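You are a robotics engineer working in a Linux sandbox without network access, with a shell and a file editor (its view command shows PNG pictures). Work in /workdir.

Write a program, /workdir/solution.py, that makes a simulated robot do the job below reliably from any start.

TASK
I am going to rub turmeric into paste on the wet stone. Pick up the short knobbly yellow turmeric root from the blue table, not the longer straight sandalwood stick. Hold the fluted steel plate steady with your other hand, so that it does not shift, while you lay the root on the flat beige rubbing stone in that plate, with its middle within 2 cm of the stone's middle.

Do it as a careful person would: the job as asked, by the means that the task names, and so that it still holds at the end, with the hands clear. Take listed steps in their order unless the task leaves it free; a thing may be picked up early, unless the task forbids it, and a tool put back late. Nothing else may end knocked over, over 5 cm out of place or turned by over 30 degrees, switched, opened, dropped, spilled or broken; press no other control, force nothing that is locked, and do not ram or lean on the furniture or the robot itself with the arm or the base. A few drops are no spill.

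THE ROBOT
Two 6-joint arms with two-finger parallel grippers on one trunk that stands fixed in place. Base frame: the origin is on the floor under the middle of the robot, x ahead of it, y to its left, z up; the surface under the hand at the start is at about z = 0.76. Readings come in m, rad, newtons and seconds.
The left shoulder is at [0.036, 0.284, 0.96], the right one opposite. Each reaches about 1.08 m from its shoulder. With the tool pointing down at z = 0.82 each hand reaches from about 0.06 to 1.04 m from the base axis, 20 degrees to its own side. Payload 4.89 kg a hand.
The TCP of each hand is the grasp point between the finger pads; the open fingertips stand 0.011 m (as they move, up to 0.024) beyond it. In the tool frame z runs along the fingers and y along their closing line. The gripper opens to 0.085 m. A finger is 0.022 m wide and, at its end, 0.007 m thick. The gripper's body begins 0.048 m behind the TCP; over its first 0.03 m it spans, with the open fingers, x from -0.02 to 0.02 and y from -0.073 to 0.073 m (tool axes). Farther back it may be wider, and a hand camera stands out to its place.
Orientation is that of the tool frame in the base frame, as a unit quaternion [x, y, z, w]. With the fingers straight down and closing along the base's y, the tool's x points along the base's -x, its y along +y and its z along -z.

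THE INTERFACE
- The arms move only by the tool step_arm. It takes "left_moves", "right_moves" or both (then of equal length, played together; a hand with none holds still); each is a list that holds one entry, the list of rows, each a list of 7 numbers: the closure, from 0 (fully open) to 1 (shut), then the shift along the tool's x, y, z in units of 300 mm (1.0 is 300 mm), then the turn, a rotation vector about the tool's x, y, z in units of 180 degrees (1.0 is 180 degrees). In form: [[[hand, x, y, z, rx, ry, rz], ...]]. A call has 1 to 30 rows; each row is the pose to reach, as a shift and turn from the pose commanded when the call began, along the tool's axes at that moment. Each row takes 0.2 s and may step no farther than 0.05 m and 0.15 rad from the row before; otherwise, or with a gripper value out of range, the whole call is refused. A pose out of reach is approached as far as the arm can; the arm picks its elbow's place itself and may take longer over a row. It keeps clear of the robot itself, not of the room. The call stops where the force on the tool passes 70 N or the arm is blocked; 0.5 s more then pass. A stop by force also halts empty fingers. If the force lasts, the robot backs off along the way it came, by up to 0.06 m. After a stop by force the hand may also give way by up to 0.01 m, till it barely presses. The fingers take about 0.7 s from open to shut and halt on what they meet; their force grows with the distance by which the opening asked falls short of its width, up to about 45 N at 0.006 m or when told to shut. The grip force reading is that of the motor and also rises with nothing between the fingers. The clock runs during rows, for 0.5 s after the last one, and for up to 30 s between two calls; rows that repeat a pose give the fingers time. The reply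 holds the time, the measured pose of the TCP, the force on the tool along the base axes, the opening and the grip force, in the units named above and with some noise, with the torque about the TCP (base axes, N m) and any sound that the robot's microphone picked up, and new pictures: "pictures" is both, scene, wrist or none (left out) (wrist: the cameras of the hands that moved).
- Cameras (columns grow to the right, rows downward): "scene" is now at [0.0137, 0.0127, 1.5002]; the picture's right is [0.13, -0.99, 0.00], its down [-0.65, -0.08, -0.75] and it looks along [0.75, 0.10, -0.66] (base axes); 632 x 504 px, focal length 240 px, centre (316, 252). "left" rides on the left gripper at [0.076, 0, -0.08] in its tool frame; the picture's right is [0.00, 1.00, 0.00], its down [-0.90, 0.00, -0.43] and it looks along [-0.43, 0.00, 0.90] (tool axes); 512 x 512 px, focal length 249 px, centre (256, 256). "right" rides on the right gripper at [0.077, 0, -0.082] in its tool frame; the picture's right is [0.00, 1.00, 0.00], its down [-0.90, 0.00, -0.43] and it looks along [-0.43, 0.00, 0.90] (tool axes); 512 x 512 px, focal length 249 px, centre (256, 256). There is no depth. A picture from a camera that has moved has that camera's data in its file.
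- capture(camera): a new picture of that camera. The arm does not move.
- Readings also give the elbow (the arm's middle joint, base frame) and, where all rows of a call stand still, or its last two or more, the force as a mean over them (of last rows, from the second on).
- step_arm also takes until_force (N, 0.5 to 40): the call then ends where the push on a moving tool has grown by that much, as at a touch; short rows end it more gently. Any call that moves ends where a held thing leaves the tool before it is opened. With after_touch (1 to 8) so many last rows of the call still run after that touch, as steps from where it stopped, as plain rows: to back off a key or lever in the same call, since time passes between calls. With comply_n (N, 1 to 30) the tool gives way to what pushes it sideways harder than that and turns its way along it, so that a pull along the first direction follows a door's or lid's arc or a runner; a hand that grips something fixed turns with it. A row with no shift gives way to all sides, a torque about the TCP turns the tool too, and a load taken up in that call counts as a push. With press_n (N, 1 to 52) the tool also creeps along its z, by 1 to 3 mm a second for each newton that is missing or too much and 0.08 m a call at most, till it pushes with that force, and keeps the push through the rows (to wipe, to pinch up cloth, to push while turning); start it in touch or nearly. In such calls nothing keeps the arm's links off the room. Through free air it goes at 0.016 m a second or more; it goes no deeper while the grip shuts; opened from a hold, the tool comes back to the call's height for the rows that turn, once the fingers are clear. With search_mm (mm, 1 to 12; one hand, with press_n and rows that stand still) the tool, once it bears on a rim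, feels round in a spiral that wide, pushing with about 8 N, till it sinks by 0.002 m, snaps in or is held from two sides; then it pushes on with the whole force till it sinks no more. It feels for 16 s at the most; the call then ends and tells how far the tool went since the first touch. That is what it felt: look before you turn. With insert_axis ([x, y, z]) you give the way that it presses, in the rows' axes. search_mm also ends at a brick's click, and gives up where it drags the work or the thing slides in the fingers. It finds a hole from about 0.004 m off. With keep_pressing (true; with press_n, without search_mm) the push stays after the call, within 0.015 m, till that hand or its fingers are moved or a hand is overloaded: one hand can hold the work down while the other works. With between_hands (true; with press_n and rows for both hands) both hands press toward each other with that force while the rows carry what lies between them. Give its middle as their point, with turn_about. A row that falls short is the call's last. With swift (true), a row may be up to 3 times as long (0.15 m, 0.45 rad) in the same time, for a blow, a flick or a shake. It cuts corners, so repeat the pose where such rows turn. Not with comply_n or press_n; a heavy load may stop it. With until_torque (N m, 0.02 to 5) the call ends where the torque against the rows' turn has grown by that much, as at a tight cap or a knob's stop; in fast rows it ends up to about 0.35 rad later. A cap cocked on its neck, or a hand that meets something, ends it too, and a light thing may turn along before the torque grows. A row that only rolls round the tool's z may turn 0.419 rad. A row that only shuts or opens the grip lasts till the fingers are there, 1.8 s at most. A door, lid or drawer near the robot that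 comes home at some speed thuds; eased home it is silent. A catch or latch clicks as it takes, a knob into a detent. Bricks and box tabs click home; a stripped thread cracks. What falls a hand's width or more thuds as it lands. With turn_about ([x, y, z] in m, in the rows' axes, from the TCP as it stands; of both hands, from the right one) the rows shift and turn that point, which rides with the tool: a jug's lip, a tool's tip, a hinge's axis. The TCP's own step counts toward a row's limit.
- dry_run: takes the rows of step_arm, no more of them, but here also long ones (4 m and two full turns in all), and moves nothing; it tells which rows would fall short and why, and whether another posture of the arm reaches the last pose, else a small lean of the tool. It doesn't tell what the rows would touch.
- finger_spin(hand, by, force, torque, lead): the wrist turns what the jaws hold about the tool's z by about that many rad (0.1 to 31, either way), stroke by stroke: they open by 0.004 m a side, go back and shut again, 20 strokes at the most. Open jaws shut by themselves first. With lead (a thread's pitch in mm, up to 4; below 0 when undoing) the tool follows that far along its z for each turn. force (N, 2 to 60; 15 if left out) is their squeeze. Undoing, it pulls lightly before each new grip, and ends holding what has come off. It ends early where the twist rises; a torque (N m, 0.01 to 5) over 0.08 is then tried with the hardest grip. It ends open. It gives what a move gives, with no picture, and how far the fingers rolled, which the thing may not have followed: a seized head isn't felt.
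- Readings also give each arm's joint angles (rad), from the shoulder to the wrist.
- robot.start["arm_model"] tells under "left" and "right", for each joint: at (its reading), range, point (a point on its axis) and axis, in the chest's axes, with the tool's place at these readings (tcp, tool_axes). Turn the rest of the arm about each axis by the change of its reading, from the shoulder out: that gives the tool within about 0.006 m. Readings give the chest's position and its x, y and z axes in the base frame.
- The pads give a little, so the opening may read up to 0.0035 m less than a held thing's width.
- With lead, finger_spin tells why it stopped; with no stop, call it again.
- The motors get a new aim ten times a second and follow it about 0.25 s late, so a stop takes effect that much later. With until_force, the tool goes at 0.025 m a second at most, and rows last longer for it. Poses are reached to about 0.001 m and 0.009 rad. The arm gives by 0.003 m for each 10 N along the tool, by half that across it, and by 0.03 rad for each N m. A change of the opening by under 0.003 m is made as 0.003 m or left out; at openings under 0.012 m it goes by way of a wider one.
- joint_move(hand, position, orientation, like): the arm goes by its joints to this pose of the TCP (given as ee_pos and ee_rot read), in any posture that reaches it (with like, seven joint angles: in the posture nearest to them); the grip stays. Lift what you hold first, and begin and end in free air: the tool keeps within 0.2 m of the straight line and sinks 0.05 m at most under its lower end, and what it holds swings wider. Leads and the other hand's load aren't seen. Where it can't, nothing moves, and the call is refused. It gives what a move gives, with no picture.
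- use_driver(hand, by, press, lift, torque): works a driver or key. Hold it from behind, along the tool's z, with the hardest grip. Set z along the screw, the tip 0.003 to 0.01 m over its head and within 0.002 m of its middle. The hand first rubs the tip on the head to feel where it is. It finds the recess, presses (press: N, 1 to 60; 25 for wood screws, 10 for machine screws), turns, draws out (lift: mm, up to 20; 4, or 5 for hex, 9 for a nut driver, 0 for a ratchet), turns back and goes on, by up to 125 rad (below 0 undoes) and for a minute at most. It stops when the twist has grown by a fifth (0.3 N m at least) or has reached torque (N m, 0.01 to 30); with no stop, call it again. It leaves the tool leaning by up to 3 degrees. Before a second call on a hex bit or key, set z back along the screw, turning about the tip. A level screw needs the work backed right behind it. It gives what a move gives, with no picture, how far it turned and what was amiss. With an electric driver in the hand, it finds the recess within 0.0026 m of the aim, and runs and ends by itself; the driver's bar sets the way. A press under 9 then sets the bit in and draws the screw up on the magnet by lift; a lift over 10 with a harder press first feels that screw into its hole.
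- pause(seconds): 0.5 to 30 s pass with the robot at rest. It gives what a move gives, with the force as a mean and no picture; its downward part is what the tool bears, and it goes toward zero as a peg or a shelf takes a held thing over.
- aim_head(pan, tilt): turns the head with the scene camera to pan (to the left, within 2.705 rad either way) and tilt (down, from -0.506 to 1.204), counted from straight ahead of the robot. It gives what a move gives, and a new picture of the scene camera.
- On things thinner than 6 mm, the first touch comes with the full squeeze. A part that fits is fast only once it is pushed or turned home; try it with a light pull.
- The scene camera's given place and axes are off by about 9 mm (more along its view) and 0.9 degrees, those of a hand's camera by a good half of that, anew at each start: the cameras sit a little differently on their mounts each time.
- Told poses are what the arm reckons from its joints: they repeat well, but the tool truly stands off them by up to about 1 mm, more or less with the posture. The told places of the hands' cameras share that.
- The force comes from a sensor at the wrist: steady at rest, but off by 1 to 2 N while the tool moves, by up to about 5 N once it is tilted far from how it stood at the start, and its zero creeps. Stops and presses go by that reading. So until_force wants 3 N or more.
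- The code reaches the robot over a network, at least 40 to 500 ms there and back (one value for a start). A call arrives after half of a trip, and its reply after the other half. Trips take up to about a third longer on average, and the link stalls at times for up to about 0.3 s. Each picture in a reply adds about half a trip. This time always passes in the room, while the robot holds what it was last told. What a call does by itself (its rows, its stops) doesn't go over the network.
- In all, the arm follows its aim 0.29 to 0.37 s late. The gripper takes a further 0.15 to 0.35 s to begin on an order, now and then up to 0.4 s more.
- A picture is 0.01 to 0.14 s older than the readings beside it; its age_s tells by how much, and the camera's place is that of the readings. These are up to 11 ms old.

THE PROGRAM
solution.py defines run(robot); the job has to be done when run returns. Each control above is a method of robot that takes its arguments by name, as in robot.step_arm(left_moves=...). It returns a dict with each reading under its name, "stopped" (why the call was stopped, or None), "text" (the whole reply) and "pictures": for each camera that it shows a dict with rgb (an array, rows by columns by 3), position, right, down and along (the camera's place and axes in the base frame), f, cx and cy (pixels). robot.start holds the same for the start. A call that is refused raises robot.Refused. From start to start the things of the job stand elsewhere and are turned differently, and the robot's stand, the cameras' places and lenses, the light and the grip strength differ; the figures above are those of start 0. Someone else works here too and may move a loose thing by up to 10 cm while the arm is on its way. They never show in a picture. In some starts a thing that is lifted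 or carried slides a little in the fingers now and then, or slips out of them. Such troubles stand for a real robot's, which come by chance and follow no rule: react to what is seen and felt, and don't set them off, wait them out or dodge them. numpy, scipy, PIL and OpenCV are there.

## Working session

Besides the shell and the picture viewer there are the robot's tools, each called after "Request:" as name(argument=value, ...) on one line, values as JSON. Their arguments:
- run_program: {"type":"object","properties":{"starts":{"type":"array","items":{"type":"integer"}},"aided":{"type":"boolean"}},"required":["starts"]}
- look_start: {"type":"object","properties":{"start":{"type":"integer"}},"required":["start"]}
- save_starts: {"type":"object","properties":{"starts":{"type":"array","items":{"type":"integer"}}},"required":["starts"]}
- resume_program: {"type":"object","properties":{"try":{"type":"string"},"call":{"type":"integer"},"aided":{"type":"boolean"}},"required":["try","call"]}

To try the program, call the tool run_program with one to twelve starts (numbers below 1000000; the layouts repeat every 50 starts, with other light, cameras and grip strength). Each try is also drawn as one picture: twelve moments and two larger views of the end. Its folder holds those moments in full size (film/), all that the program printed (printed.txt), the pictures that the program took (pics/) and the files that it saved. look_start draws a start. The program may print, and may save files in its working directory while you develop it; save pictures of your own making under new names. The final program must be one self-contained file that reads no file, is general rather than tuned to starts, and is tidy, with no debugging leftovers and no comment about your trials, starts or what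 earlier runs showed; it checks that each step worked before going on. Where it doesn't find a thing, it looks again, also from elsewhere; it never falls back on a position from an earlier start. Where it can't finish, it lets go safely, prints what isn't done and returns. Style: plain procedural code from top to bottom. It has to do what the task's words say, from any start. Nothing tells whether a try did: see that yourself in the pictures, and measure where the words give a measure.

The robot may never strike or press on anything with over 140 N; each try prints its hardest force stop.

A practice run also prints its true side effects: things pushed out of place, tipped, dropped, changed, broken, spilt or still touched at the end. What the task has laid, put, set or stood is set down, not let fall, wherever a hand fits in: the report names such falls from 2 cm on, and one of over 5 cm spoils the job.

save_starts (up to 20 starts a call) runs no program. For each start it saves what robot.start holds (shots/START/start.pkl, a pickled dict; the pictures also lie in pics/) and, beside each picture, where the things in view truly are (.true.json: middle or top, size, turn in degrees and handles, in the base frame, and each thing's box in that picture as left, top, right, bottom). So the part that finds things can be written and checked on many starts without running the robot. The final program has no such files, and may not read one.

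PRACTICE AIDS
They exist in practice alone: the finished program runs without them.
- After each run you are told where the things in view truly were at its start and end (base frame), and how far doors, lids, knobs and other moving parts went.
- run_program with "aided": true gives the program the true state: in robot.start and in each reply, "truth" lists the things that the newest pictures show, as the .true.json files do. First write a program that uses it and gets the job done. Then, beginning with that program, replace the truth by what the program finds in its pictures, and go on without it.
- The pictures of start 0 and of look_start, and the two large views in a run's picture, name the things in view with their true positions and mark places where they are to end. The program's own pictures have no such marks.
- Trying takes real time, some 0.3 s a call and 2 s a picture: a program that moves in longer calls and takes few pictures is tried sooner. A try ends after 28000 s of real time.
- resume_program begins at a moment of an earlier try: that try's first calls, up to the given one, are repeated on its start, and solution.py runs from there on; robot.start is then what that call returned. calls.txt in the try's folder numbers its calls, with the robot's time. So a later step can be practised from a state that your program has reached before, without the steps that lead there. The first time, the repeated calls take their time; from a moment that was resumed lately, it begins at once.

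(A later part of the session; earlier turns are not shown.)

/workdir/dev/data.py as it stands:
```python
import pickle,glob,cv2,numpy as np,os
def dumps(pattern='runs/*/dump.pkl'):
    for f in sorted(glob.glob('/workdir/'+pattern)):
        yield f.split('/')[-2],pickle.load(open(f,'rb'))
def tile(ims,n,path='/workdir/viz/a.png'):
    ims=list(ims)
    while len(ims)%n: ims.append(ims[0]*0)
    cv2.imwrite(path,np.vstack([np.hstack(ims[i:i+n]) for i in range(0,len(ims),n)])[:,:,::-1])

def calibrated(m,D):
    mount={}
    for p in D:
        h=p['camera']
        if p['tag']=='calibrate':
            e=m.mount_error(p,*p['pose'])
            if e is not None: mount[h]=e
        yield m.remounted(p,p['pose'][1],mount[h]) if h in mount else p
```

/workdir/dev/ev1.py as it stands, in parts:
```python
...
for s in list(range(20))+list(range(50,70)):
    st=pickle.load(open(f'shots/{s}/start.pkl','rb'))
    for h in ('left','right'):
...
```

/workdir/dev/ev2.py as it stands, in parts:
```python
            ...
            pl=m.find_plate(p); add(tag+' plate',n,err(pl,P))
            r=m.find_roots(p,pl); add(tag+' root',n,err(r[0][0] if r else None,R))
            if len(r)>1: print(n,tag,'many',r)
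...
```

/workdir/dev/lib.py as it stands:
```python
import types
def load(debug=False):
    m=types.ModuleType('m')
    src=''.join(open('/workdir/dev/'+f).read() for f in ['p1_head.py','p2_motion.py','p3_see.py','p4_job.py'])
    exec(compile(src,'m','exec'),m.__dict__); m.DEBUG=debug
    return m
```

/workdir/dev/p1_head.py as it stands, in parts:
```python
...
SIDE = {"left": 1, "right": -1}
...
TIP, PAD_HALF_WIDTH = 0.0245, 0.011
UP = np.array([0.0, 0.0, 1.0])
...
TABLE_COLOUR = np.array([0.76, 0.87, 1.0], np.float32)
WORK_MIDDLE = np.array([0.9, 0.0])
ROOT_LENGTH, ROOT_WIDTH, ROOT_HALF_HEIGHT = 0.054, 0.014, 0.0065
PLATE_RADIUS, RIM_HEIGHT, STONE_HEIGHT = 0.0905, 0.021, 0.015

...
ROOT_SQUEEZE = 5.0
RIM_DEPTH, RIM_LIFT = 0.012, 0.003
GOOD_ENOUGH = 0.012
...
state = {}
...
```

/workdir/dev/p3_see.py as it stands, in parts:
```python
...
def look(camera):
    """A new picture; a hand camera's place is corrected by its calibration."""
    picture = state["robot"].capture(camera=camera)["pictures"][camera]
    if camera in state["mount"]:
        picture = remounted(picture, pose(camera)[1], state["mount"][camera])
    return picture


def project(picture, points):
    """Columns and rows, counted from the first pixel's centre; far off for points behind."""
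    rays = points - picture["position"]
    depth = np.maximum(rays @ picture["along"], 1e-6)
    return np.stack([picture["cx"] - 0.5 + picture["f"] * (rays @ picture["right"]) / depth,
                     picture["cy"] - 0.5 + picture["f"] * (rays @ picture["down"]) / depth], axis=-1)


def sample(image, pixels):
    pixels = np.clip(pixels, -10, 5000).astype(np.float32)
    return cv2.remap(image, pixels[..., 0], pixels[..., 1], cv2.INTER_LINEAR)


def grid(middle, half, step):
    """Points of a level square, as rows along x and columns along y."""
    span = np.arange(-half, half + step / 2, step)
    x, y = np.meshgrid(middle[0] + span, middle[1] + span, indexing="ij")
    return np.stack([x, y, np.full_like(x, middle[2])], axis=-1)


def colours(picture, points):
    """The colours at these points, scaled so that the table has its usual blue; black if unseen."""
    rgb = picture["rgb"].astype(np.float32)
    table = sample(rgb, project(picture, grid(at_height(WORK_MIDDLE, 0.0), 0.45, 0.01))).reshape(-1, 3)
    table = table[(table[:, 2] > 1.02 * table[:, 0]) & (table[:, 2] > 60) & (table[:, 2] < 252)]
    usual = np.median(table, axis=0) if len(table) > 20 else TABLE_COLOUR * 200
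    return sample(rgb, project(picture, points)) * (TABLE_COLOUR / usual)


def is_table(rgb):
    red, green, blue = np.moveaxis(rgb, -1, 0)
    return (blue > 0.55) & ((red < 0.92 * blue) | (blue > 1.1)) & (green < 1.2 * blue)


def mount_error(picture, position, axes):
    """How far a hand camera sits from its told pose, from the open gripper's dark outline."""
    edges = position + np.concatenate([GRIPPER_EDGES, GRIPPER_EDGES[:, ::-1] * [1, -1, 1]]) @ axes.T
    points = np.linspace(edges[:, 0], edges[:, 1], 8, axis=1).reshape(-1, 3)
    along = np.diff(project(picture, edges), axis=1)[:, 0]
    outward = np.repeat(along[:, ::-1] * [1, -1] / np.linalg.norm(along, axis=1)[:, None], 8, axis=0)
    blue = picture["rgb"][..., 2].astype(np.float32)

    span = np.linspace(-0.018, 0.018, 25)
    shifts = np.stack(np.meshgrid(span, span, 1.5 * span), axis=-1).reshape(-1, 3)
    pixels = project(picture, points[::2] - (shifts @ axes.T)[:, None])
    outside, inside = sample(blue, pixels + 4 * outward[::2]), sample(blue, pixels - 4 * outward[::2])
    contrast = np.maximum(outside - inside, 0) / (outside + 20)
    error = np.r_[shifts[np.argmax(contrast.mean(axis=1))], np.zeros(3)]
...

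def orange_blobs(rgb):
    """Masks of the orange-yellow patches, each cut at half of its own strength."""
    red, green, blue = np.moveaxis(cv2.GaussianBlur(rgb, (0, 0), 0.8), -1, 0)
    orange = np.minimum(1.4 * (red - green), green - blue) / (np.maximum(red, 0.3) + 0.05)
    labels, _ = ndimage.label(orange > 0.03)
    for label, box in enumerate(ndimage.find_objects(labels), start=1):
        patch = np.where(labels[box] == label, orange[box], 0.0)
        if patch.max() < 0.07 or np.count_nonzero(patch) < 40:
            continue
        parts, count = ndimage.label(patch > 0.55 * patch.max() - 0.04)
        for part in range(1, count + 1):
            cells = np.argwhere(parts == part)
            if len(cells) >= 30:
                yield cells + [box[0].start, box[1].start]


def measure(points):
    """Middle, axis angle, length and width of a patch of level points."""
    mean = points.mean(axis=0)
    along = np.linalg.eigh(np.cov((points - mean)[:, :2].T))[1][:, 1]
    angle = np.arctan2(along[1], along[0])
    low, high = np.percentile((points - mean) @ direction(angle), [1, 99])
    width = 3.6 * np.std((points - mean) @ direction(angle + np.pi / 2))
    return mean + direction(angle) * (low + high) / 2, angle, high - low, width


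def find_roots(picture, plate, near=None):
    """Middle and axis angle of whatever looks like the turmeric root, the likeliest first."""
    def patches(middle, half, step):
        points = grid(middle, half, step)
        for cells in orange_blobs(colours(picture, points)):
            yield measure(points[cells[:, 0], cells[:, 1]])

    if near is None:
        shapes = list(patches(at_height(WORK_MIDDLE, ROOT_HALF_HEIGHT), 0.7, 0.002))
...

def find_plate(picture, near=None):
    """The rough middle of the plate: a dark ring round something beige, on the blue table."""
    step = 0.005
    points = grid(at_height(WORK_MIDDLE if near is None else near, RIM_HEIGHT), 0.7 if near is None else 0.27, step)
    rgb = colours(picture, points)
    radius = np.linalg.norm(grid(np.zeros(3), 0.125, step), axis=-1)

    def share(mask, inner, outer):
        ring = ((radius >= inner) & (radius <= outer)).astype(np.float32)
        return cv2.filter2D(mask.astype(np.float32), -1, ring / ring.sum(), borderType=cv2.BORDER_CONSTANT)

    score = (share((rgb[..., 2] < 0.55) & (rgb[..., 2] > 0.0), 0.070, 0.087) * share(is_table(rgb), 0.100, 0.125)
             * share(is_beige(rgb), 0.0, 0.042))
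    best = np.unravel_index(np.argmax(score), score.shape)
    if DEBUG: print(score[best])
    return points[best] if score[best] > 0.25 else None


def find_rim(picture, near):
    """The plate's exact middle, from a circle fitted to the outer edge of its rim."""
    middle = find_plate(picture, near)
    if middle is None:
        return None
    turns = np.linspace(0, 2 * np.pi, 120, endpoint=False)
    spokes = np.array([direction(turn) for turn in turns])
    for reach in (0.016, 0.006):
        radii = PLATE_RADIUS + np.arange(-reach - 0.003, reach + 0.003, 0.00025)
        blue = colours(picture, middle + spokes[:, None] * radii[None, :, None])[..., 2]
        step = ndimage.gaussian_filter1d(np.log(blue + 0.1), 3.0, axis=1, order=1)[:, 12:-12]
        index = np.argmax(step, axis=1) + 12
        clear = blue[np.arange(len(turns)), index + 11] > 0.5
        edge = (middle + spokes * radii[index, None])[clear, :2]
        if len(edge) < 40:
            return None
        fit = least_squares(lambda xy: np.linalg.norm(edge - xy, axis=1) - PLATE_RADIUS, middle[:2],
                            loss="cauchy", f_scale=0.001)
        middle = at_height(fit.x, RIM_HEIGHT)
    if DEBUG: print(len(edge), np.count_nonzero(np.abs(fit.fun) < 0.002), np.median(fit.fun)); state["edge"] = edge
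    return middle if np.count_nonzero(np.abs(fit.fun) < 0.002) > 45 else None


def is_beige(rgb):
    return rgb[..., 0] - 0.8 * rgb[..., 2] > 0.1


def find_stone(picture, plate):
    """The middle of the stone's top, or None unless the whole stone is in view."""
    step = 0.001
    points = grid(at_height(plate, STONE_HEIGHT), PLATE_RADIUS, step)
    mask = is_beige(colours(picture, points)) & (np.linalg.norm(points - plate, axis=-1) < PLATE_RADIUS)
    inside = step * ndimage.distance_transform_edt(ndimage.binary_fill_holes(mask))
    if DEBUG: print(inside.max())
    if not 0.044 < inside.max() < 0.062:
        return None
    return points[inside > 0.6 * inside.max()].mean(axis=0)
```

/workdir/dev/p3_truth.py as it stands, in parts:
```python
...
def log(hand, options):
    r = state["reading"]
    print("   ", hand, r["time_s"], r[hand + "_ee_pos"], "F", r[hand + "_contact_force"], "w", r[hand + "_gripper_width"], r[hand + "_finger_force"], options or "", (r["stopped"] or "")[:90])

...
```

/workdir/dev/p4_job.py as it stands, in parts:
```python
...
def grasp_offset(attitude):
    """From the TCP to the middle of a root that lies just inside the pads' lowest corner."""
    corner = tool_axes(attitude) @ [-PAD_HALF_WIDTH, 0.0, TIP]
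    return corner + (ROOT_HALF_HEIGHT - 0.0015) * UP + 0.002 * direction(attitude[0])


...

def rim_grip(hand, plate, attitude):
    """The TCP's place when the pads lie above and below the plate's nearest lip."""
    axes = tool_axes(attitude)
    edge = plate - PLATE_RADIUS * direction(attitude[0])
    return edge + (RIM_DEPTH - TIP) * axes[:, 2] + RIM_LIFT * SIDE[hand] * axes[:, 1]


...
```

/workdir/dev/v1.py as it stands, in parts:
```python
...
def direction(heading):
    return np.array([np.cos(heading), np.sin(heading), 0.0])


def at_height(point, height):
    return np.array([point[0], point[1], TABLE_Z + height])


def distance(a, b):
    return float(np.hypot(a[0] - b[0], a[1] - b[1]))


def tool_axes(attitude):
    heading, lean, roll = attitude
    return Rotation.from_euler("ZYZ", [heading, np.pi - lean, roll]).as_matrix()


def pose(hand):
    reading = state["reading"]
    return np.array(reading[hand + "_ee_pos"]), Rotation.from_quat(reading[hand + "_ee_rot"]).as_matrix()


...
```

View /workdir/viz/a.png

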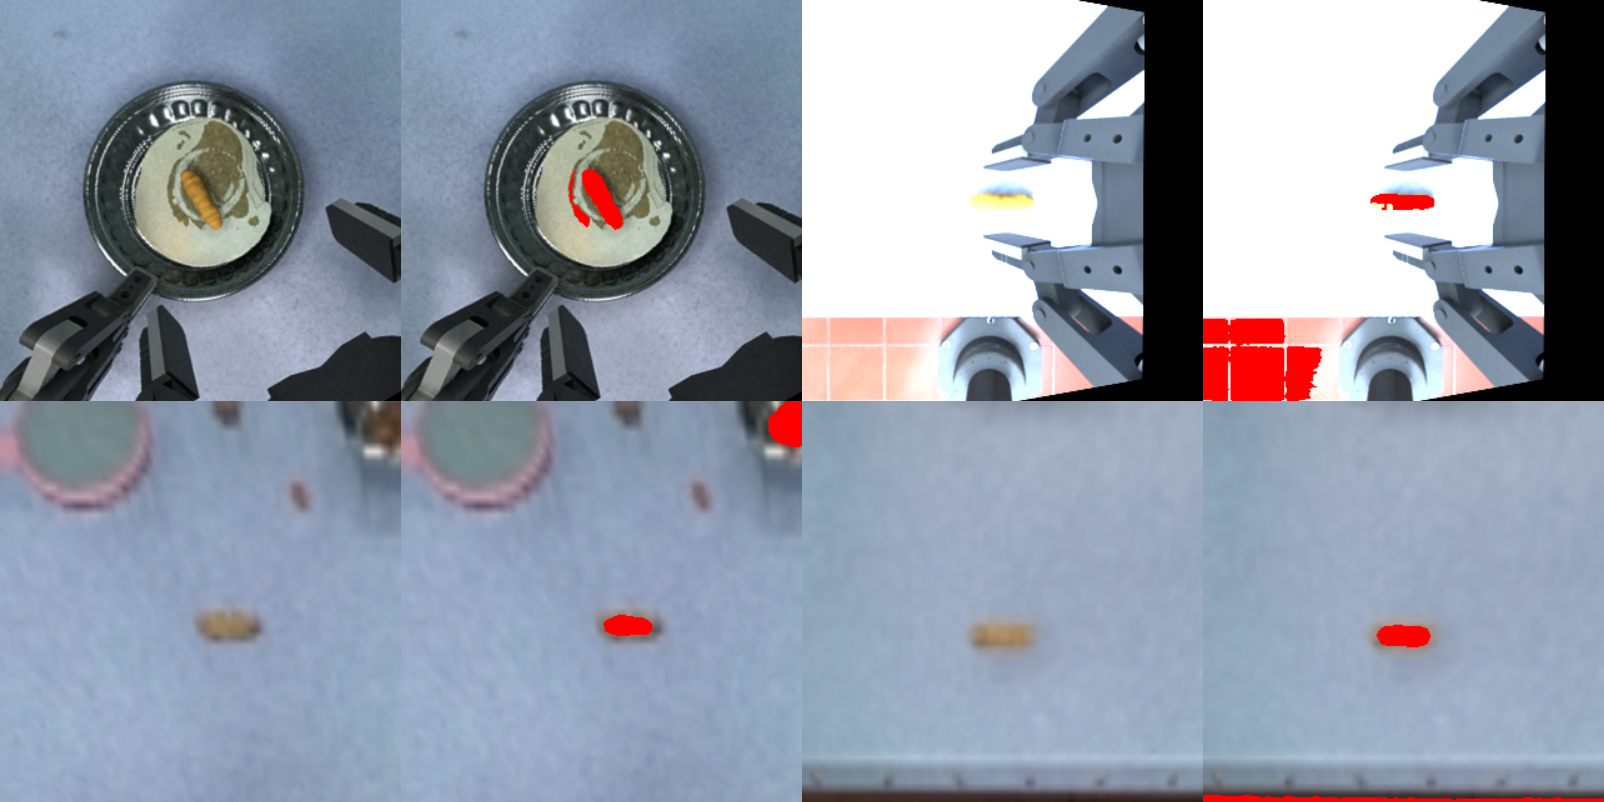

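```bash
cd /workdir; cat > dev/g4.py <<'E'
import sys;sys.path.insert(0,'dev')
from data import *
import lib
np.set_printoptions(precision=1,suppress=True,legacy='1.25',linewidth=200)
m=lib.load(True)
ims=[]
for n,D in list(dumps(sys.argv[2] if len(sys.argv)>2 else 'runs/010*/dump.pkl'))[:6]:
    for p in calibrated(m,D):
        if p['tag']==sys.argv[1]:
            T=p['truth'];P=m.at_height(T['fluted steel plate']['centre'],m.RIM_HEIGHT)
            m.state['edge']=np.zeros((0,2))
            e=m.find_rim(p,P); print(n,None if e is None else (e-P)*1000,(p['position']-P)*1000)
            im=p['rgb'].copy(); 
            ring=P+m.PLATE_RADIUS*np.array([m.direction(t) for t in np.linspace(0,6.28,60)])
            px=m.project(p,ring); c=px.mean(0).astype(int); c=np.clip(c,130,382)
            im=cv2.resize(im[c[1]-130:c[1]+130,c[0]-130:c[0]+130],None,fx=2,fy=2,interpolation=cv2.INTER_CUBIC)
            for u,v in px: cv2.circle(im,(int((u-c[0]+130.5)*2),int((v-c[1]+130.5)*2)),1,(0,255,0),-1)
            for xy in m.state['edge']:
                u,v=m.project(p,m.at_height(xy,m.RIM_HEIGHT));cv2.circle(im,(int((u-c[0]+130.5)*2),int((v-c[1]+130.5)*2)),1,(255,0,0),-1)
            ims.append(im)
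tile(ims,3)
E
python dev/g4.py plate_far
```

```text
0.7709687
113 52 -0.001983777505953896
010_start1 [-4.5  4.9  0. ] [-131.9  168.5  182.5]
0.7365678
117 48 -0.0007837600740234346
010_start11 [-6.9  2.4  0. ] [-137.9  160.8  179.5]
0.79713815
109 62 -0.0013646200878137532
010_start16 [0.7 2.5 0. ] [-122.3  169.2  183. ]
0.77455455
117 54 -0.0018169339501833415
010_start2 [-1.1  3.8  0. ] [-120.8  153.9  177.3]
0.803903
118 54 -0.0017758589305621325
010_start3 [0.5 1.  0. ] [-130.4  171.   186.9]
0.75690484
112 62 -0.0013682493614708482
010_start4 [-0.1  1.7  0. ] [-127.9  160.4  180.3]
```

View /workdir/viz/a.png

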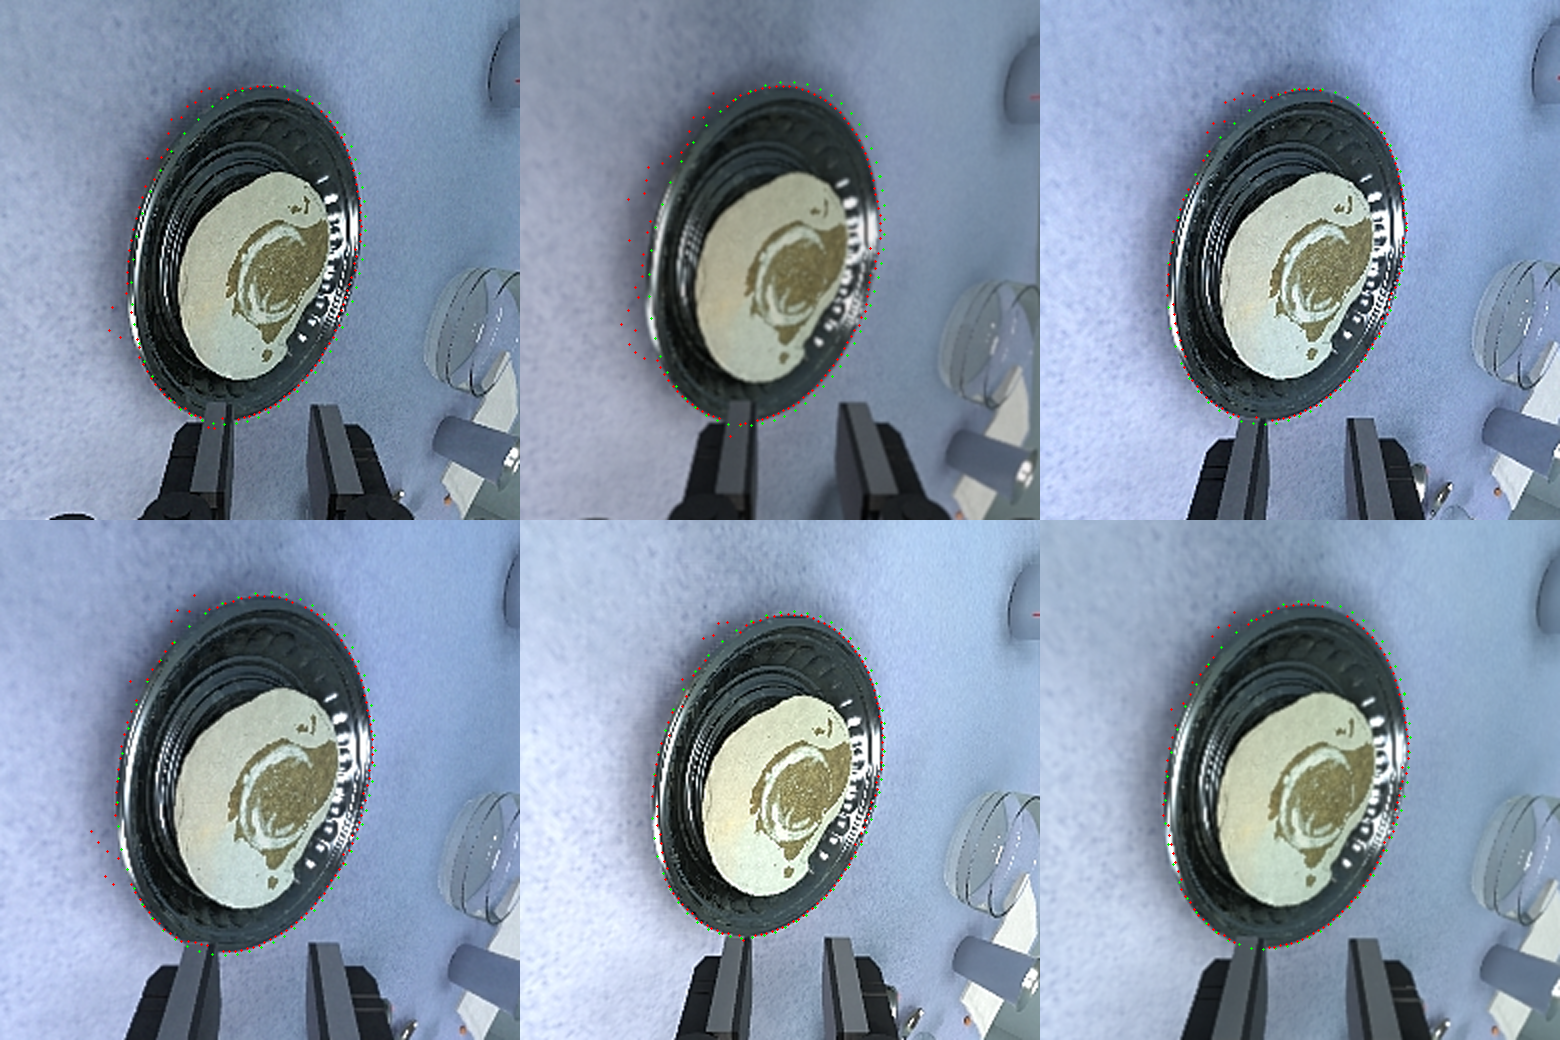

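```bash
cd /workdir; python dev/g4.py plate_near
```

```text
0.71531606
95 38 -0.0015708309270496407
010_start1 None [-118.6  161.9   88.6]
0.65372753
101 44 -0.0011628121284119053
010_start11 None [-124.5  153.8   86.7]
0.7343995
92 50 -0.0013858655167972508
010_start16 [-2.4  2.8  0. ] [-110.1  160.1   88.9]
0.65312904
109 44 -0.00160910065842014
010_start2 None [-108.5  146.4   82.7]
0.71870404
98 45 -0.0013134058999350953
010_start3 None [-115.5  164.    92.1]
0.70222175
97 47 -0.0011453340888088054
010_start4 [-7.2  4.8  0. ] [-114.6  152.3   85.4]
```

View /workdir/viz/a.png

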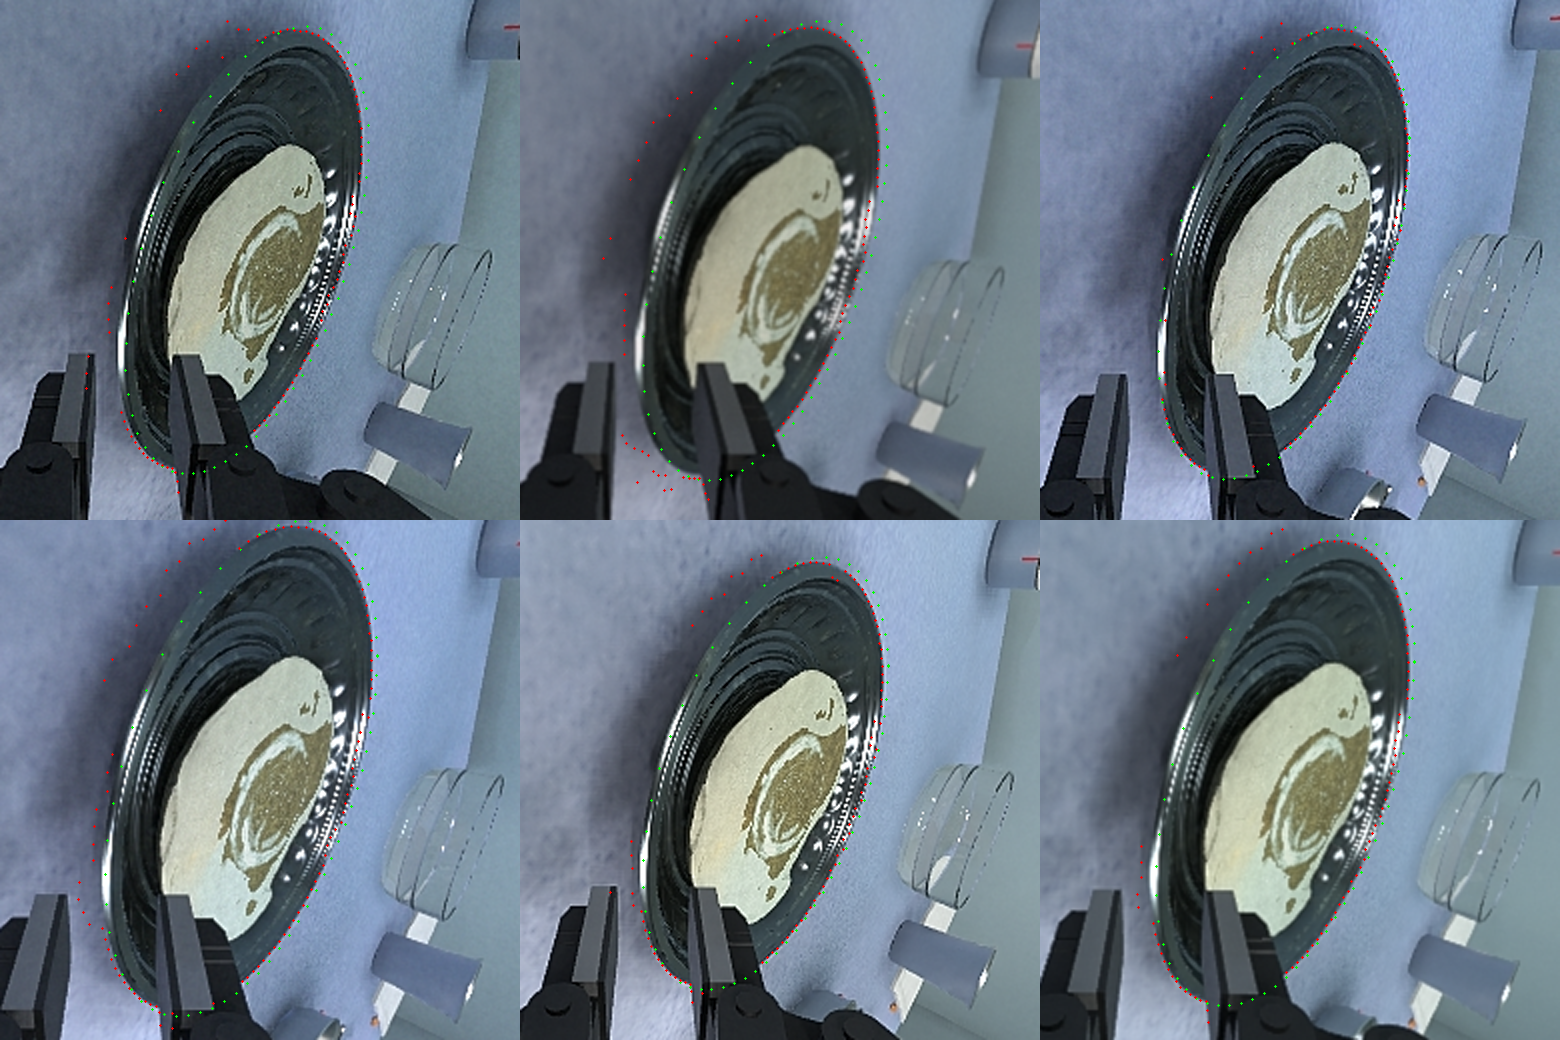

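```bash
cd /workdir; python - <<'E'
s=open('dev/p3_see.py').read()
a=s.index('def find_rim('); b=s.index('def is_beige(')
s=s[:a]+'''def find_rim(picture, near):
    """The plate's middle and radius, from a circle fitted to the outer edge of its rim, or None."""
    middle = find_plate(picture, near)
    if middle is None:
        return None
    circle = np.r_[middle[:2], PLATE_RADIUS]
    spokes = np.array([direction(turn) for turn in np.linspace(0, 2 * np.pi, 120, endpoint=False)])
    for reach in (0.018, 0.008, 0.004):
        radii = circle[2] + np.arange(-reach - 0.003, reach + 0.003, 0.00025)
        points = at_height(circle, RIM_HEIGHT) + spokes[:, None] * radii[None, :, None]
        blue = colours(picture, points)[..., 2]
        step = np.argmax(ndimage.gaussian_filter1d(np.log(blue + 0.1), 3, axis=1, order=1)[:, 12:-12], axis=1) + 12
        rows = np.arange(len(spokes))
        edge = points[rows, step, :2][blue[rows, step + 11] > 1.15 * blue[rows, step - 11]]
        if len(edge) < 45:
            return None
        fit = least_squares(lambda guess: np.linalg.norm(edge - guess[:2], axis=1) - guess[2], circle,
                            loss="cauchy", f_scale=reach / 8)
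        circle = fit.x
    if DEBUG: print(len(edge), np.count_nonzero(np.abs(fit.fun) < 0.0015), circle[2]); state["edge"] = edge
    if np.count_nonzero(np.abs(fit.fun) < 0.0015) < 45 or abs(circle[2] - PLATE_RADIUS) > 0.008:
        return None
    return at_height(circle, RIM_HEIGHT), circle[2]


'''+s[b:]
open('dev/p3_see.py','w').write(s)
E
cat > dev/ev4.py <<'E'
import sys;sys.path.insert(0,'dev')
from data import *
import lib
np.set_printoptions(precision=1,suppress=True,legacy='1.25',linewidth=200)
m=lib.load()
for n,D in dumps(sys.argv[1] if len(sys.argv)>1 else 'runs/010*/dump.pkl'):
    out=[]
    for p in calibrated(m,D):
        if p['tag'] in('plate_far','plate_near','stone','laid'):
            T=p['truth'];P=m.at_height(T['fluted steel plate']['centre'],m.RIM_HEIGHT)
            if p['tag']=='plate_far':
                a=p['pose'][1][:,2]; d=m.direction(np.arctan2(a[1],a[0])); c=np.cross(m.UP,d)
            e=m.find_rim(p,P+[.01,.01,0])
            out.append(p['tag'][-4:]+' '+(str(None) if e is None else str(np.array([(e[0]-P)@d,(e[0]-P)@c,e[1],(e[0]-P)@d-e[1]+.0905])*1000)))
    print(n,*out)
E
python dev/ev4.py
```

```text
010_start1 _far [-1.5 -0.9 85.9  3.1] near [-4.8  1.4 86.6 -0.9] tone [-1.3 -0.9 85.5  3.6] laid None
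010_start11 _far [-1.5 -1.  84.9  4.1] near [-7.2  2.  85.8 -2.5] tone None laid [ 3.  -1.2 87.5  5.9]
010_start16 _far [ 1.6 -1.4 86.4  5.7] near [ 0.   0.5 88.2  2.3] tone None laid [-2.3 -1.7 86.   2.2]
010_start2 _far [ 0.5 -1.6 85.9  5.1] near [-2.2  0.7 86.7  1.6] tone None laid [ 0.4  1.6 87.2  3.7]
010_start3 _far [ 1.3 -2.4 86.6  5.2] near [-3.  -0.1 87.4  0.1] tone [-3.8  2.2 85.9  0.8] laid [-0.1  0.5 87.   3.4]
010_start4 _far [ 0.9 -2.3 86.5  4.9] near [-3.4 -0.4 87.6 -0.5] tone None laid [ 2.9 -2.  87.3  6. ]
010_start6 _far [ 0.4 -1.3 86.1  4.8] near [ 1.2  0.1 84.9  6.8] tone None laid None
010_start7 _far [ 2.  -2.1 86.4  6. ] near [-2.2  0.6 87.9  0.5] tone [-2.1  2.4 86.3  2.1] laid None
```

```bash
cd /workdir; python - <<'E'
s=open('dev/p3_see.py').read()
a=s.index('def find_rim('); b=s.index('def is_beige(')
s=s[:a]+'''def find_rim(picture, near):
    """The plate's exact middle, from a circle fitted to the outer edge of its rim, or None."""
    middle = find_plate(picture, near)
    if middle is None:
        return None
    spokes = np.array([direction(turn) for turn in np.linspace(0, 2 * np.pi, 120, endpoint=False)])
    for reach in (0.016, 0.008, 0.004):
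        radii = PLATE_RADIUS + np.arange(-reach - 0.003, reach + 0.003, 0.00025)
        points = middle + spokes[:, None] * radii[None, :, None]
        blue = colours(picture, points)[..., 2]
        step = np.argmax(ndimage.gaussian_filter1d(np.log(blue + 0.1), 3, axis=1, order=1)[:, 12:-12], axis=1) + 12
        rows = np.arange(len(spokes))
        edge = points[rows, step, :2][blue[rows, step + 11] > 1.15 * blue[rows, step - 11]]
        if len(edge) < 45:
            return None
        fit = least_squares(lambda guess: np.linalg.norm(edge - guess, axis=1) - PLATE_RADIUS, middle[:2],
                            loss="cauchy", f_scale=max(0.002, reach / 4))
        middle = at_height(fit.x, RIM_HEIGHT)
    if DEBUG: print(len(edge), np.count_nonzero(np.abs(fit.fun) < 0.0025)); state["edge"] = edge
    state["inl"] = np.count_nonzero(np.abs(fit.fun) < 0.0025)  # DEBUG
    return middle if np.count_nonzero(np.abs(fit.fun) < 0.0025) >= 45 else None


'''+s[b:]
open('dev/p3_see.py','w').write(s)
s=open('dev/p1_head.py').read()
s=s.replace("0.0905, 0.021","0.0865, 0.021").replace("RIM_DEPTH, RIM_LIFT = 0.012, 0.003","RIM_DEPTH = 0.009")
open('dev/p1_head.py','w').write(s)
s=open('dev/p4_job.py').read()
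s=s.replace('''    axes = tool_axes(attitude)
    edge = plate - PLATE_RADIUS * direction(attitude[0])
    return edge + (RIM_DEPTH - TIP) * axes[:, 2] + RIM_LIFT * SIDE[hand] * axes[:, 1]
''','''    return plate - PLATE_RADIUS * direction(attitude[0]) + (RIM_DEPTH - TIP) * tool_axes(attitude)[:, 2]
''').replace("rim_grip(hand, ","rim_grip(")
open('dev/p4_job.py','w').write(s)
s=open('dev/ev4.py').read()
a=s.index("            out.append(");b=s.index("    print(n")
s=s[:a]+'''            e2=m.find_plate(p,P+[.011,.012,0])
            f=lambda e:str(None) if e is None else str(np.array([(e-P)@d,(e-P)@c])*1000)
            out.append(p['tag'][-4:]+' '+f(e)+str(m.state['inl'])+(f(e2) if 'plate' in p['tag'] else ''))
'''+s[b:]
open('dev/ev4.py','w').write(s)
E
python dev/ev4.py
```

```text
010_start1 _far [-1.7 -0.7]86[-4.5 -0.4] near [-4.9  0.6]68[-11.3   1.2] tone [-0.4 -1. ]62 laid [ 0.  -0.3]86
010_start11 _far [-2.5 -0.6]86[-4.5 -0.2] near [-7.5  2. ]70[-11.3   1.7] tone [0.8 1.4]75 laid [ 0.9 -1.4]83
010_start16 _far [ 1.3 -1.5]83[-0.2  2.2] near [ 2.  -0.8]73[-0.2  2.2] tone [-0.8  1.8]83 laid [-0.7  1.6]75
010_start2 _far [ 0.1 -1.5]93[-0.2  2.2] near [-2.8  0.4]69[-7.   3.9] tone [-3.5  2.2]54 laid [-0.6  1.8]75
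010_start3 _far [ 1.  -2.5]88[-0.1  2.2] near [-2.1 -1.6]74[-6.9  4.1] tone [-2.8  2.1]67 laid [-1.2  0.8]83
010_start4 _far [ 0.6 -2.2]86[-4.5 -0.3] near [-2.5 -1.3]76[-4.5 -0.3] tone [-0.5 -0.2]54 laid [0.9 0. ]84
010_start6 _far [ 0.1 -1.2]97[-0.2  2.2] near [-1.9  0. ]74[-7.1  3.8] tone [-0.2  1.8]78 laid [-0.8  1.9]82
010_start7 _far [ 1.7 -2.1]82[0.  2.2] near [-1.3 -0.8]66[-6.6  4.6] tone [-1.3  2.3]80 laid [-0.   0.9]80
```

```bash
cd /workdir; cat > dev/ev5.py <<'E'
import sys;sys.path.insert(0,'dev')
from data import *
import lib
np.set_printoptions(precision=2,suppress=True,legacy='1.25',linewidth=200)
m=lib.load()
R={}
for n,D in dumps():
    for p in calibrated(m,D):
        T=p['truth'];P=m.at_height(T['fluted steel plate']['centre'],m.RIM_HEIGHT)
        rgb=p['rgb'].astype(np.float32)
        t=m.sample(rgb,m.project(p,m.grid(m.at_height(m.WORK_MIDDLE,0),.45,.01))).reshape(-1,3); t=t[(t[:,2]>=t[:,0])&(t[:,2]>60)]
        R.setdefault('tab '+p['tag'],[]).append(int(np.median(t[:,2])))
        if p['tag'] in('survey','end','stone','laid','plate_far'):
            P=m.find_plate(p,P)
            red,green,blue=np.moveaxis(cv2.GaussianBlur(m.colours(p,m.grid(P,.05,.001)),(0,0),.8),-1,0)
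            o=np.minimum(1.4*(red-green),green-blue)/(np.maximum(red,.3)+.05)
            R.setdefault(p['tag'],[]).append(round(float(o.max()),2))
for k,v in R.items(): print(k,v)
D=pickle.load(open('runs/010_start7/dump.pkl','rb'))
for p in calibrated(m,D):
    if p['tag'].startswith('root'):
        u,v=m.project(p,np.array(p['truth']['turmeric root']['centre'])).astype(int); print(p['rgb'][v,u-20:u+21:4].T)
E
python dev/ev5.py
```

```text
tab calibrate [207, 189, 185, 199, 183, 181, 229, 197, 208, 191, 242, 217, 228, 221, 231, 190, 209, 252]
tab survey [157, 174, 181, 200, 251, 232, 202, 204, 186]
survey [0.1, 0.02, 0.04, 0.02, 0.04, 0.05, 0.01, 0.02, 0.02]
tab root0.09 [193, 226, 208, 230, 217, 228, 235, 211, 254]
tab root0.03 [199, 245, 205, 217, 203, 220, 227, 213, 254]
tab plate_far [157, 168, 157, 200, 192, 213, 190, 210, 193]
plate_far [0.12, 0.15, 0.12, 0.13, 0.13, 0.12, 0.11, 0.12, 0.1]
tab plate_near [178, 165, 157, 186, 190, 189, 184, 192, 179]
tab stone [153, 168, 151, 176, 154, 181, 168, 182, 239]
stone [0.11, 0.09, 0.13, 0.1, 0.09, 0.09, 0.09, 0.12, 0.05]
tab held [154, 181, 155, 172, 167, 169, 162, 193, 243]
tab laid [158, 173, 162, 178, 177, 196, 185, 178, 237]
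laid [0.37, 0.38, 0.38, 0.36, 0.36, 0.35, 0.35, 0.38, 0.34]
tab end [157, 174, 181, 200, 251, 233, 203, 204, 186]
end [0.26, 0.24, 0.29, 0.26, 0.24, 0.26, 0.24, 0.24, 0.23]
[[222 218 197 242 255 236 150 120 136 176 209]
 [238 233 211 211 218 182 113 120 145 190 226]
 [253 255 244 162  99  82  49 131 171 218 254]]
[[228 205 211 255 233 189 141 105 107 119 133]
 [245 221 191 200 179 143 107  89 115 130 146]
 [255 251 178  94  84  64  46  61 132 150 170]]
```

```bash
cd /workdir; python - <<'E'
s=open('dev/p3_see.py').read()
a=s.index('def colours('); b=s.index('def mount_error(')
s=s[:a]+'''def colours(picture, points):
    """The colours at these points, scaled so that the table has its usual blue; black if unseen."""
    red, green, blue = np.moveaxis(picture["rgb"].astype(np.float32), -1, 0)
    # Overexposure clips red first and would turn orange into yellow.
    red = np.where(red > 250, np.maximum(red, 1.55 * green - 0.55 * blue), red)
    rgb = np.dstack([red, green, blue])
    table = sample(rgb, project(picture, grid(at_height(WORK_MIDDLE, 0.0), 0.45, 0.01))).reshape(-1, 3)
    table = table[(table[:, 2] > 0.99 * table[:, 0]) & (table[:, 2] > 60)]
    usual = np.median(table, axis=0) if len(table) > 20 else np.full(3, 255.0)
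    return sample(rgb, project(picture, points)) * np.maximum(TABLE_COLOUR / usual, 1 / 230)


def is_table(rgb):
    red, green, blue = np.moveaxis(rgb, -1, 0)
    return (blue > 0.55) & ((red < 0.92 * blue) | (blue > 1.08)) & (green < 1.2 * blue)


def is_beige(rgb):
    return rgb[..., 0] - 0.8 * rgb[..., 2] > 0.1


def orangeness(rgb):
    red, green, blue = np.moveaxis(rgb, -1, 0)
    return np.minimum(1.4 * (red - green), green - blue) / (np.maximum(red, 0.3) + 0.05)


'''+s[b:]
a=s.index('def is_beige(',s.index('def find_rim(')); b=s.index('def find_stone(')
s=s[:a]+s[b:]
a=s.index('def orange_blobs('); b=s.index('def measure(')
s=s[:a]+s[b:]
a=s.index('def find_roots('); b=s.index('def find_plate(')
s=s[:a]+'''def orange_patches(picture, points, least):
    """The shapes of the patches that are at least so orange, each cut at half of its strength."""
    orange = orangeness(cv2.GaussianBlur(colours(picture, points), (0, 0), 0.8))
    labels, _ = ndimage.label(orange > 0.03)
    shapes = []
    for label, box in enumerate(ndimage.find_objects(labels), start=1):
        patch = np.where(labels[box] == label, orange[box], 0.0)
        if patch.max() < least:
            continue
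        parts, count = ndimage.label(patch > 0.55 * patch.max() - 0.03)
        for part in range(1, count + 1):
            if np.count_nonzero(parts == part) >= 30 and patch[parts == part].max() >= least:
                shapes.append(measure(points[box][parts == part]))
    return shapes


def lies_free(picture, shape):
    """Whether a patch has bare table round it, with neither end hidden by a finger."""
    middle, angle, length, width = shape
    turns = np.linspace(0, 2 * np.pi, 24, endpoint=False)[:, None]
    ring = (middle + np.cos(turns) * (length / 2 + 0.012) * direction(angle)
            + np.sin(turns) * (width / 2 + 0.008) * direction(angle + np.pi / 2))
    rgb = colours(picture, ring[None])[0]
    return is_table(rgb).mean() > 0.55 and min(rgb[0].max(), rgb[12].max()) > 0.35


def find_roots(picture, plate, near=None):
    """Middle and axis angle of whatever has the root's colour and size, the likeliest first."""
    if near is None:
        table = grid(at_height(WORK_MIDDLE, ROOT_HALF_HEIGHT), 0.7, 0.002)
    else:
        table = grid(at_height(near, ROOT_HALF_HEIGHT), 0.16, 0.001)
    stone = grid(at_height(plate, STONE_HEIGHT + ROOT_HALF_HEIGHT), PLATE_RADIUS + 0.02, 0.001)
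    roots = []
    for points, in_plate in ((table, False), (stone, True)):
        for shape in orange_patches(picture, points, 0.18 if in_plate else 0.07):
            middle, angle, length, width = shape
            blur = 2 * np.linalg.norm(middle - picture["position"]) / picture["f"]
            sized = 0.041 - blur < length < 0.065 and 0.007 < width < 0.020 + blur
            if sized and in_plate == (distance(middle, plate) < PLATE_RADIUS):
                if in_plate or lies_free(picture, shape):
                    misfit = abs(length + blur - ROOT_LENGTH) + abs(width - blur / 2 - ROOT_WIDTH)
                    roots.append((misfit, middle, angle))
                    if DEBUG: print(np.round([misfit, length, width], 4), middle)
    return [root[1:] for root in sorted(roots, key=lambda root: root[0])]


def find_held_root(picture, hand):
    """The middle of the root between the fingers, or None."""
    expected = pose(hand)[0] + grasp_offset(state["attitude"][hand])
    forward = direction(state["attitude"][hand][0])
    points = grid(expected, 0.06, 0.0005)
    points = points[np.abs((points - expected) @ np.cross(UP, forward)) < 0.012][None]
    orange = orangeness(colours(picture, points)) > 0.19
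    if np.count_nonzero(orange) < 500:
        return None
    middle, _, length, _ = measure(points[orange])
    if DEBUG: print(length)
    return middle if 0.035 < length < 0.075 else None


'''+s[b:]
s+='''

def find_free_spot(picture):
    """The barest place on the part of the table that both hands reach well."""
    step = 0.005
    points = grid(at_height(RELAY_MIDDLE, ROOT_HALF_HEIGHT), 0.14, step)
    room = step * ndimage.distance_transform_edt(np.pad(is_table(colours(picture, points)), 1))[1:-1, 1:-1]
    if DEBUG: print(room.max())
    return points[np.unravel_index(np.argmax(room), room.shape)] if room.max() > 0.05 else None
'''
open('dev/p3_see.py','w').write(s)
s=open('dev/p1_head.py').read()
s=s.replace("WORK_MIDDLE = np.array([0.9, 0.0])","WORK_MIDDLE, RELAY_MIDDLE = (0.9, 0.0), (0.74, 0.0)")
open('dev/p1_head.py','w').write(s)
s=open('dev/ev2.py').read()
s=s.replace("r=m.find_roots(p,pl);","r=m.find_roots(p,P if pl is None else pl);")
open('dev/ev2.py','w').write(s)
E
python dev/ev2.py
cat > dev/ev6.py <<'E'
import sys,json,time;sys.path.insert(0,'dev')
from data import *
import lib
np.set_printoptions(precision=0,suppress=True,legacy='1.25',linewidth=200)
m=lib.load()
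for s in list(range(20))+list(range(50,70)):
    st=pickle.load(open(f'shots/{s}/start.pkl','rb'))
    T={}
    for f in glob.glob(f'shots/{s}/pics/*.true.json'):
        j=json.load(open(f))
        for t in (j if isinstance(j,list) else j['things']): T[t['name']]=t
    R=np.array(T['turmeric root']['centre']) if 'turmeric root' in T else np.zeros(3); P=np.array(T['fluted steel plate']['centre'])
    out=[]
    for c in('scene','left','right'):
        p=st['pictures'][c]; t=time.time()
        pl=m.find_plate(p); r=m.find_roots(p,P if pl is None else pl)
        out.append(f"{c[0]}: P{None if pl is None else (pl-P)[:2]*1000} R{[(x[0]-R)[:2]*1000 for x in r]}".replace('array',''))
    print(s,*out)
print(time.time()-t)
E
python dev/ev6.py
```

```text
010_start1 root0.03 many [(array([0.8, 0.1, 0.8]), 1.5661092101973562), (array([0.9, 0.1, 0.8]), 2.3004318722378585)]
survey plate 9 / 9 mean [-14.4   1.6] sd [19.6  9.6] max [45. 16.] 010_start2 MISS []
survey root 8 / 9 mean [-8.1 -4.1] sd [16.8 10.4] max [31.9 21.1] 010_start2 MISS ['010_start3']
root0.09 root 9 / 9 mean [-0.5  0.1] sd [0.9 0.8] max [1.8 1. ] 010_start3 MISS []
root0.09 angle 9 / 9 mean [-0.1] sd [0.2] max [0.4] 005_start0 MISS []
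root0.03 root 9 / 9 mean [-0.4  0.3] sd [0.9 0.7] max [1.6 1.2] 010_start2 MISS []
root0.03 angle 9 / 9 mean [-0.1] sd [0.2] max [0.5] 005_start0 MISS []
plate_far 9 / 9 mean [-0.7 -1.4] sd [0.9 1.1] max [2.5 2.6] 010_start3 MISS []
plate_near 9 / 9 mean [-2.2  1. ] sd [1.8 2.1] max [5.5 5.4] 010_start11 MISS []
stone stone 9 / 9 mean [5.1 3. ] sd [1.  1.3] max [6.5 4.5] 010_start4 MISS []
held 9 / 9 mean [0.2 1.2] sd [0.8 1.1] max [1.4 2.4] 010_start3 MISS []
laid root 9 / 9 mean [0.4 0.7] sd [0.7 1.2] max [1.3 2.2] 010_start3 MISS []
laid angle 9 / 9 mean [-0.4] sd [0.4] max [1.] 010_start3 MISS []
laid stone 9 / 9 mean [5.5 3.6] sd [0.7 1.3] max [6.4 5.4] 010_start6 MISS []
end plate 9 / 9 mean [-15.8   2.2] sd [20.6  9.6] max [51. 17.] 010_start2 MISS []
end root 9 / 9 mean [-10.9   2.3] sd [21.3 10.2] max [46.8 19.1] 010_start2 MISS []
0 s: P[-5.  6.] R[([-1., -6.])] l: P[-475.  291.] R[([ 4., -3.])] r: P[10. -4.] R[([ 287., -964.])]
1 s: P[-10.   1.] R[([-2.,  5.])] l: P[-490.  356.] R[([-16.,   6.])] r: P[-15.  -9.] R[]
2 s: P[-50.  16.] R[([-34.,  11.])] l: PNone R[([ -8., -10.])] r: P[ 5. -4.] R[([3., 0.])]
3 s: P[-25.  16.] R[] l: P[0. 6.] R[([3., 5.])] r: P[-35.  -9.] R[([-9., -5.])]
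4 s: P[25.  1.] R[([21.,  3.])] l: P[-475.  336.] R[([-9.,  2.])] r: P[-450. -154.] R[([ 2., -5.])]
5 s: P[-35.  -4.] R[([-12.,  -6.])] l: P[-460.  316.] R[([-14.,  -3.])] r: P[-5.  1.] R[]
6 s: P[-15. -14.] R[([-12., -19.])] l: P[-445.  346.] R[([ 2., -7.])] r: PNone R[]
7 s: P[-35.  -4.] R[] l: P[-475.  261.] R[([-4.,  7.])] r: P[-245.  -69.] R[([ -2., -12.])]
8 s: P[-10.   1.] R[([-8., -2.])] l: P[-440.  311.] R[([2., 4.])] r: P[-5.  1.] R[]
9 s: P[0. 6.] R[([1., 6.])] l: P[-25.   1.] R[([ 0., -1.])] r: PNone R[]
10 s: P[0. 6.] R[([-5.,  2.])] l: PNone R[([ 0., -4.])] r: P[-10.   1.] R[]
11 s: P[-15.  -4.] R[([-15., -14.])] l: P[-475.  326.] R[([-13.,   3.])] r: P[-10.  -9.] R[]
12 s: P[10. -9.] R[([ 7., -7.])] l: P[10.  6.] R[([ 1., -8.])] r: P[-470. -209.] R[([-5., -0.])]
13 s: P[ 10. -24.] R[([ 10., -21.])] l: P[-460.  316.] R[([-1.,  3.])] r: P[-10.  -4.] R[([ 0., -2.])]
14 s: P[-15.   1.] R[] l: P[-455.  471.] R[([-3.,  1.])] r: P[-35.  -4.] R[]
15 s: P[  5. -14.] R[([ 4., -3.])] l: P[-480.  311.] R[([-6., -4.])] r: P[-5.  1.] R[]
16 s: P[ 10. -14.] R[([12., -5.])] l: P[-440.  316.] R[([6., 1.])] r: P[ 5. -9.] R[]
17 s: P[ 0. -4.] R[([-0., -4.])] l: P[-445.  301.] R[([-2., -5.])] r: P[-35. -14.] R[]
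18 s: P[-10. -14.] R[([ -9., -15.])] l: P[-460.  471.] R[([-4.,  7.])] r: P[-5. -4.] R[]
19 s: P[20.  1.] R[] l: P[-445.  246.] R[] r: PNone R[([-0.,  0.])]
50 s: P[-30.  21.] R[([-16.,  13.])] l: P[-460.  356.] R[([-5.,  6.])] r: PNone R[]
51 s: P[20.  1.] R[([12.,  5.])] l: P[-5.  1.] R[([ 1., -3.])] r: P[-15.  -9.] R[]
52 s: P[30. -9.] R[([24., -3.])] l: PNone R[([2., 4.])] r: P[-10.  -4.] R[]
53 s: P[ 0. 11.] R[([ 2., 11.])] l: P[-15.   1.] R[] r: P[-5. -4.] R[]
54 s: P[-5.  1.] R[([2., 8.])] l: P[-450.  221.] R[([-5.,  3.])] r: P[-490. -104.] R[([ 3., -4.])]
55 s: P[-30.  -9.] R[([-15., -14.])] l: P[-450.  321.] R[([-10.,  -3.])] r: P[  0. -14.] R[]
56 s: P[20. -9.] R[([13., -7.])] l: P[-490.  316.] R[([-8.,  1.])] r: P[ 0. -4.] R[]
57 s: P[-5. 21.] R[([-4., 18.])] l: P[-35.  11.] R[] r: P[-450. -214.] R[([ -8., -11.])]
58 s: P[15.  6.] R[([25.,  5.])] l: P[-445.  336.] R[([-9.,  3.])] r: P[-5.  6.] R[]
59 s: P[-5. -9.] R[([-3., -3.])] l: P[-465.  216.] R[] r: P[-5. -9.] R[([ 2., -2.])]
60 s: P[15. 16.] R[([ 8., 17.])] l: PNone R[([-10.,  -5.])] r: PNone R[]
61 s: P[15. 11.] R[([12., 10.])] l: P[-5. 21.] R[([3., 1.])] r: P[ 0. 11.] R[]
62 s: P[ 0. 11.] R[([4., 8.])] l: P[-5. -4.] R[([ 0., -8.])] r: P[-15.   1.] R[([-4.,  7.])]
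63 s: P[20.  6.] R[([17.,  9.])] l: PNone R[([ 4., -2.])] r: PNone R[]
64 s: P[ 5. -4.] R[([7., 4.])] l: P[-440.  371.] R[([-3.,  1.])] r: P[-20.  -9.] R[]
65 s: P[-25. -14.] R[([-21., -16.])] l: P[-425.  351.] R[([ 1., -5.])] r: P[10. -4.] R[]
66 s: P[20.  1.] R[([15.,  0.])] l: P[-440.  391.] R[([6., 2.])] r: P[0. 6.] R[]
67 s: P[-25.  -4.] R[([-12.,  -8.])] l: PNone R[([-2.,  2.])] r: P[ 0. -4.] R[]
68 s: P[ 10. -24.] R[([ 11., -17.])] l: P[-445.  396.] R[([-4., -3.])] r: P[-20.   1.] R[]
69 s: P[-35.  -4.] R[] l: P[-440.  236.] R[] r: P[-25. -14.] R[([ -1., -10.])]
0.07458758354187012
```

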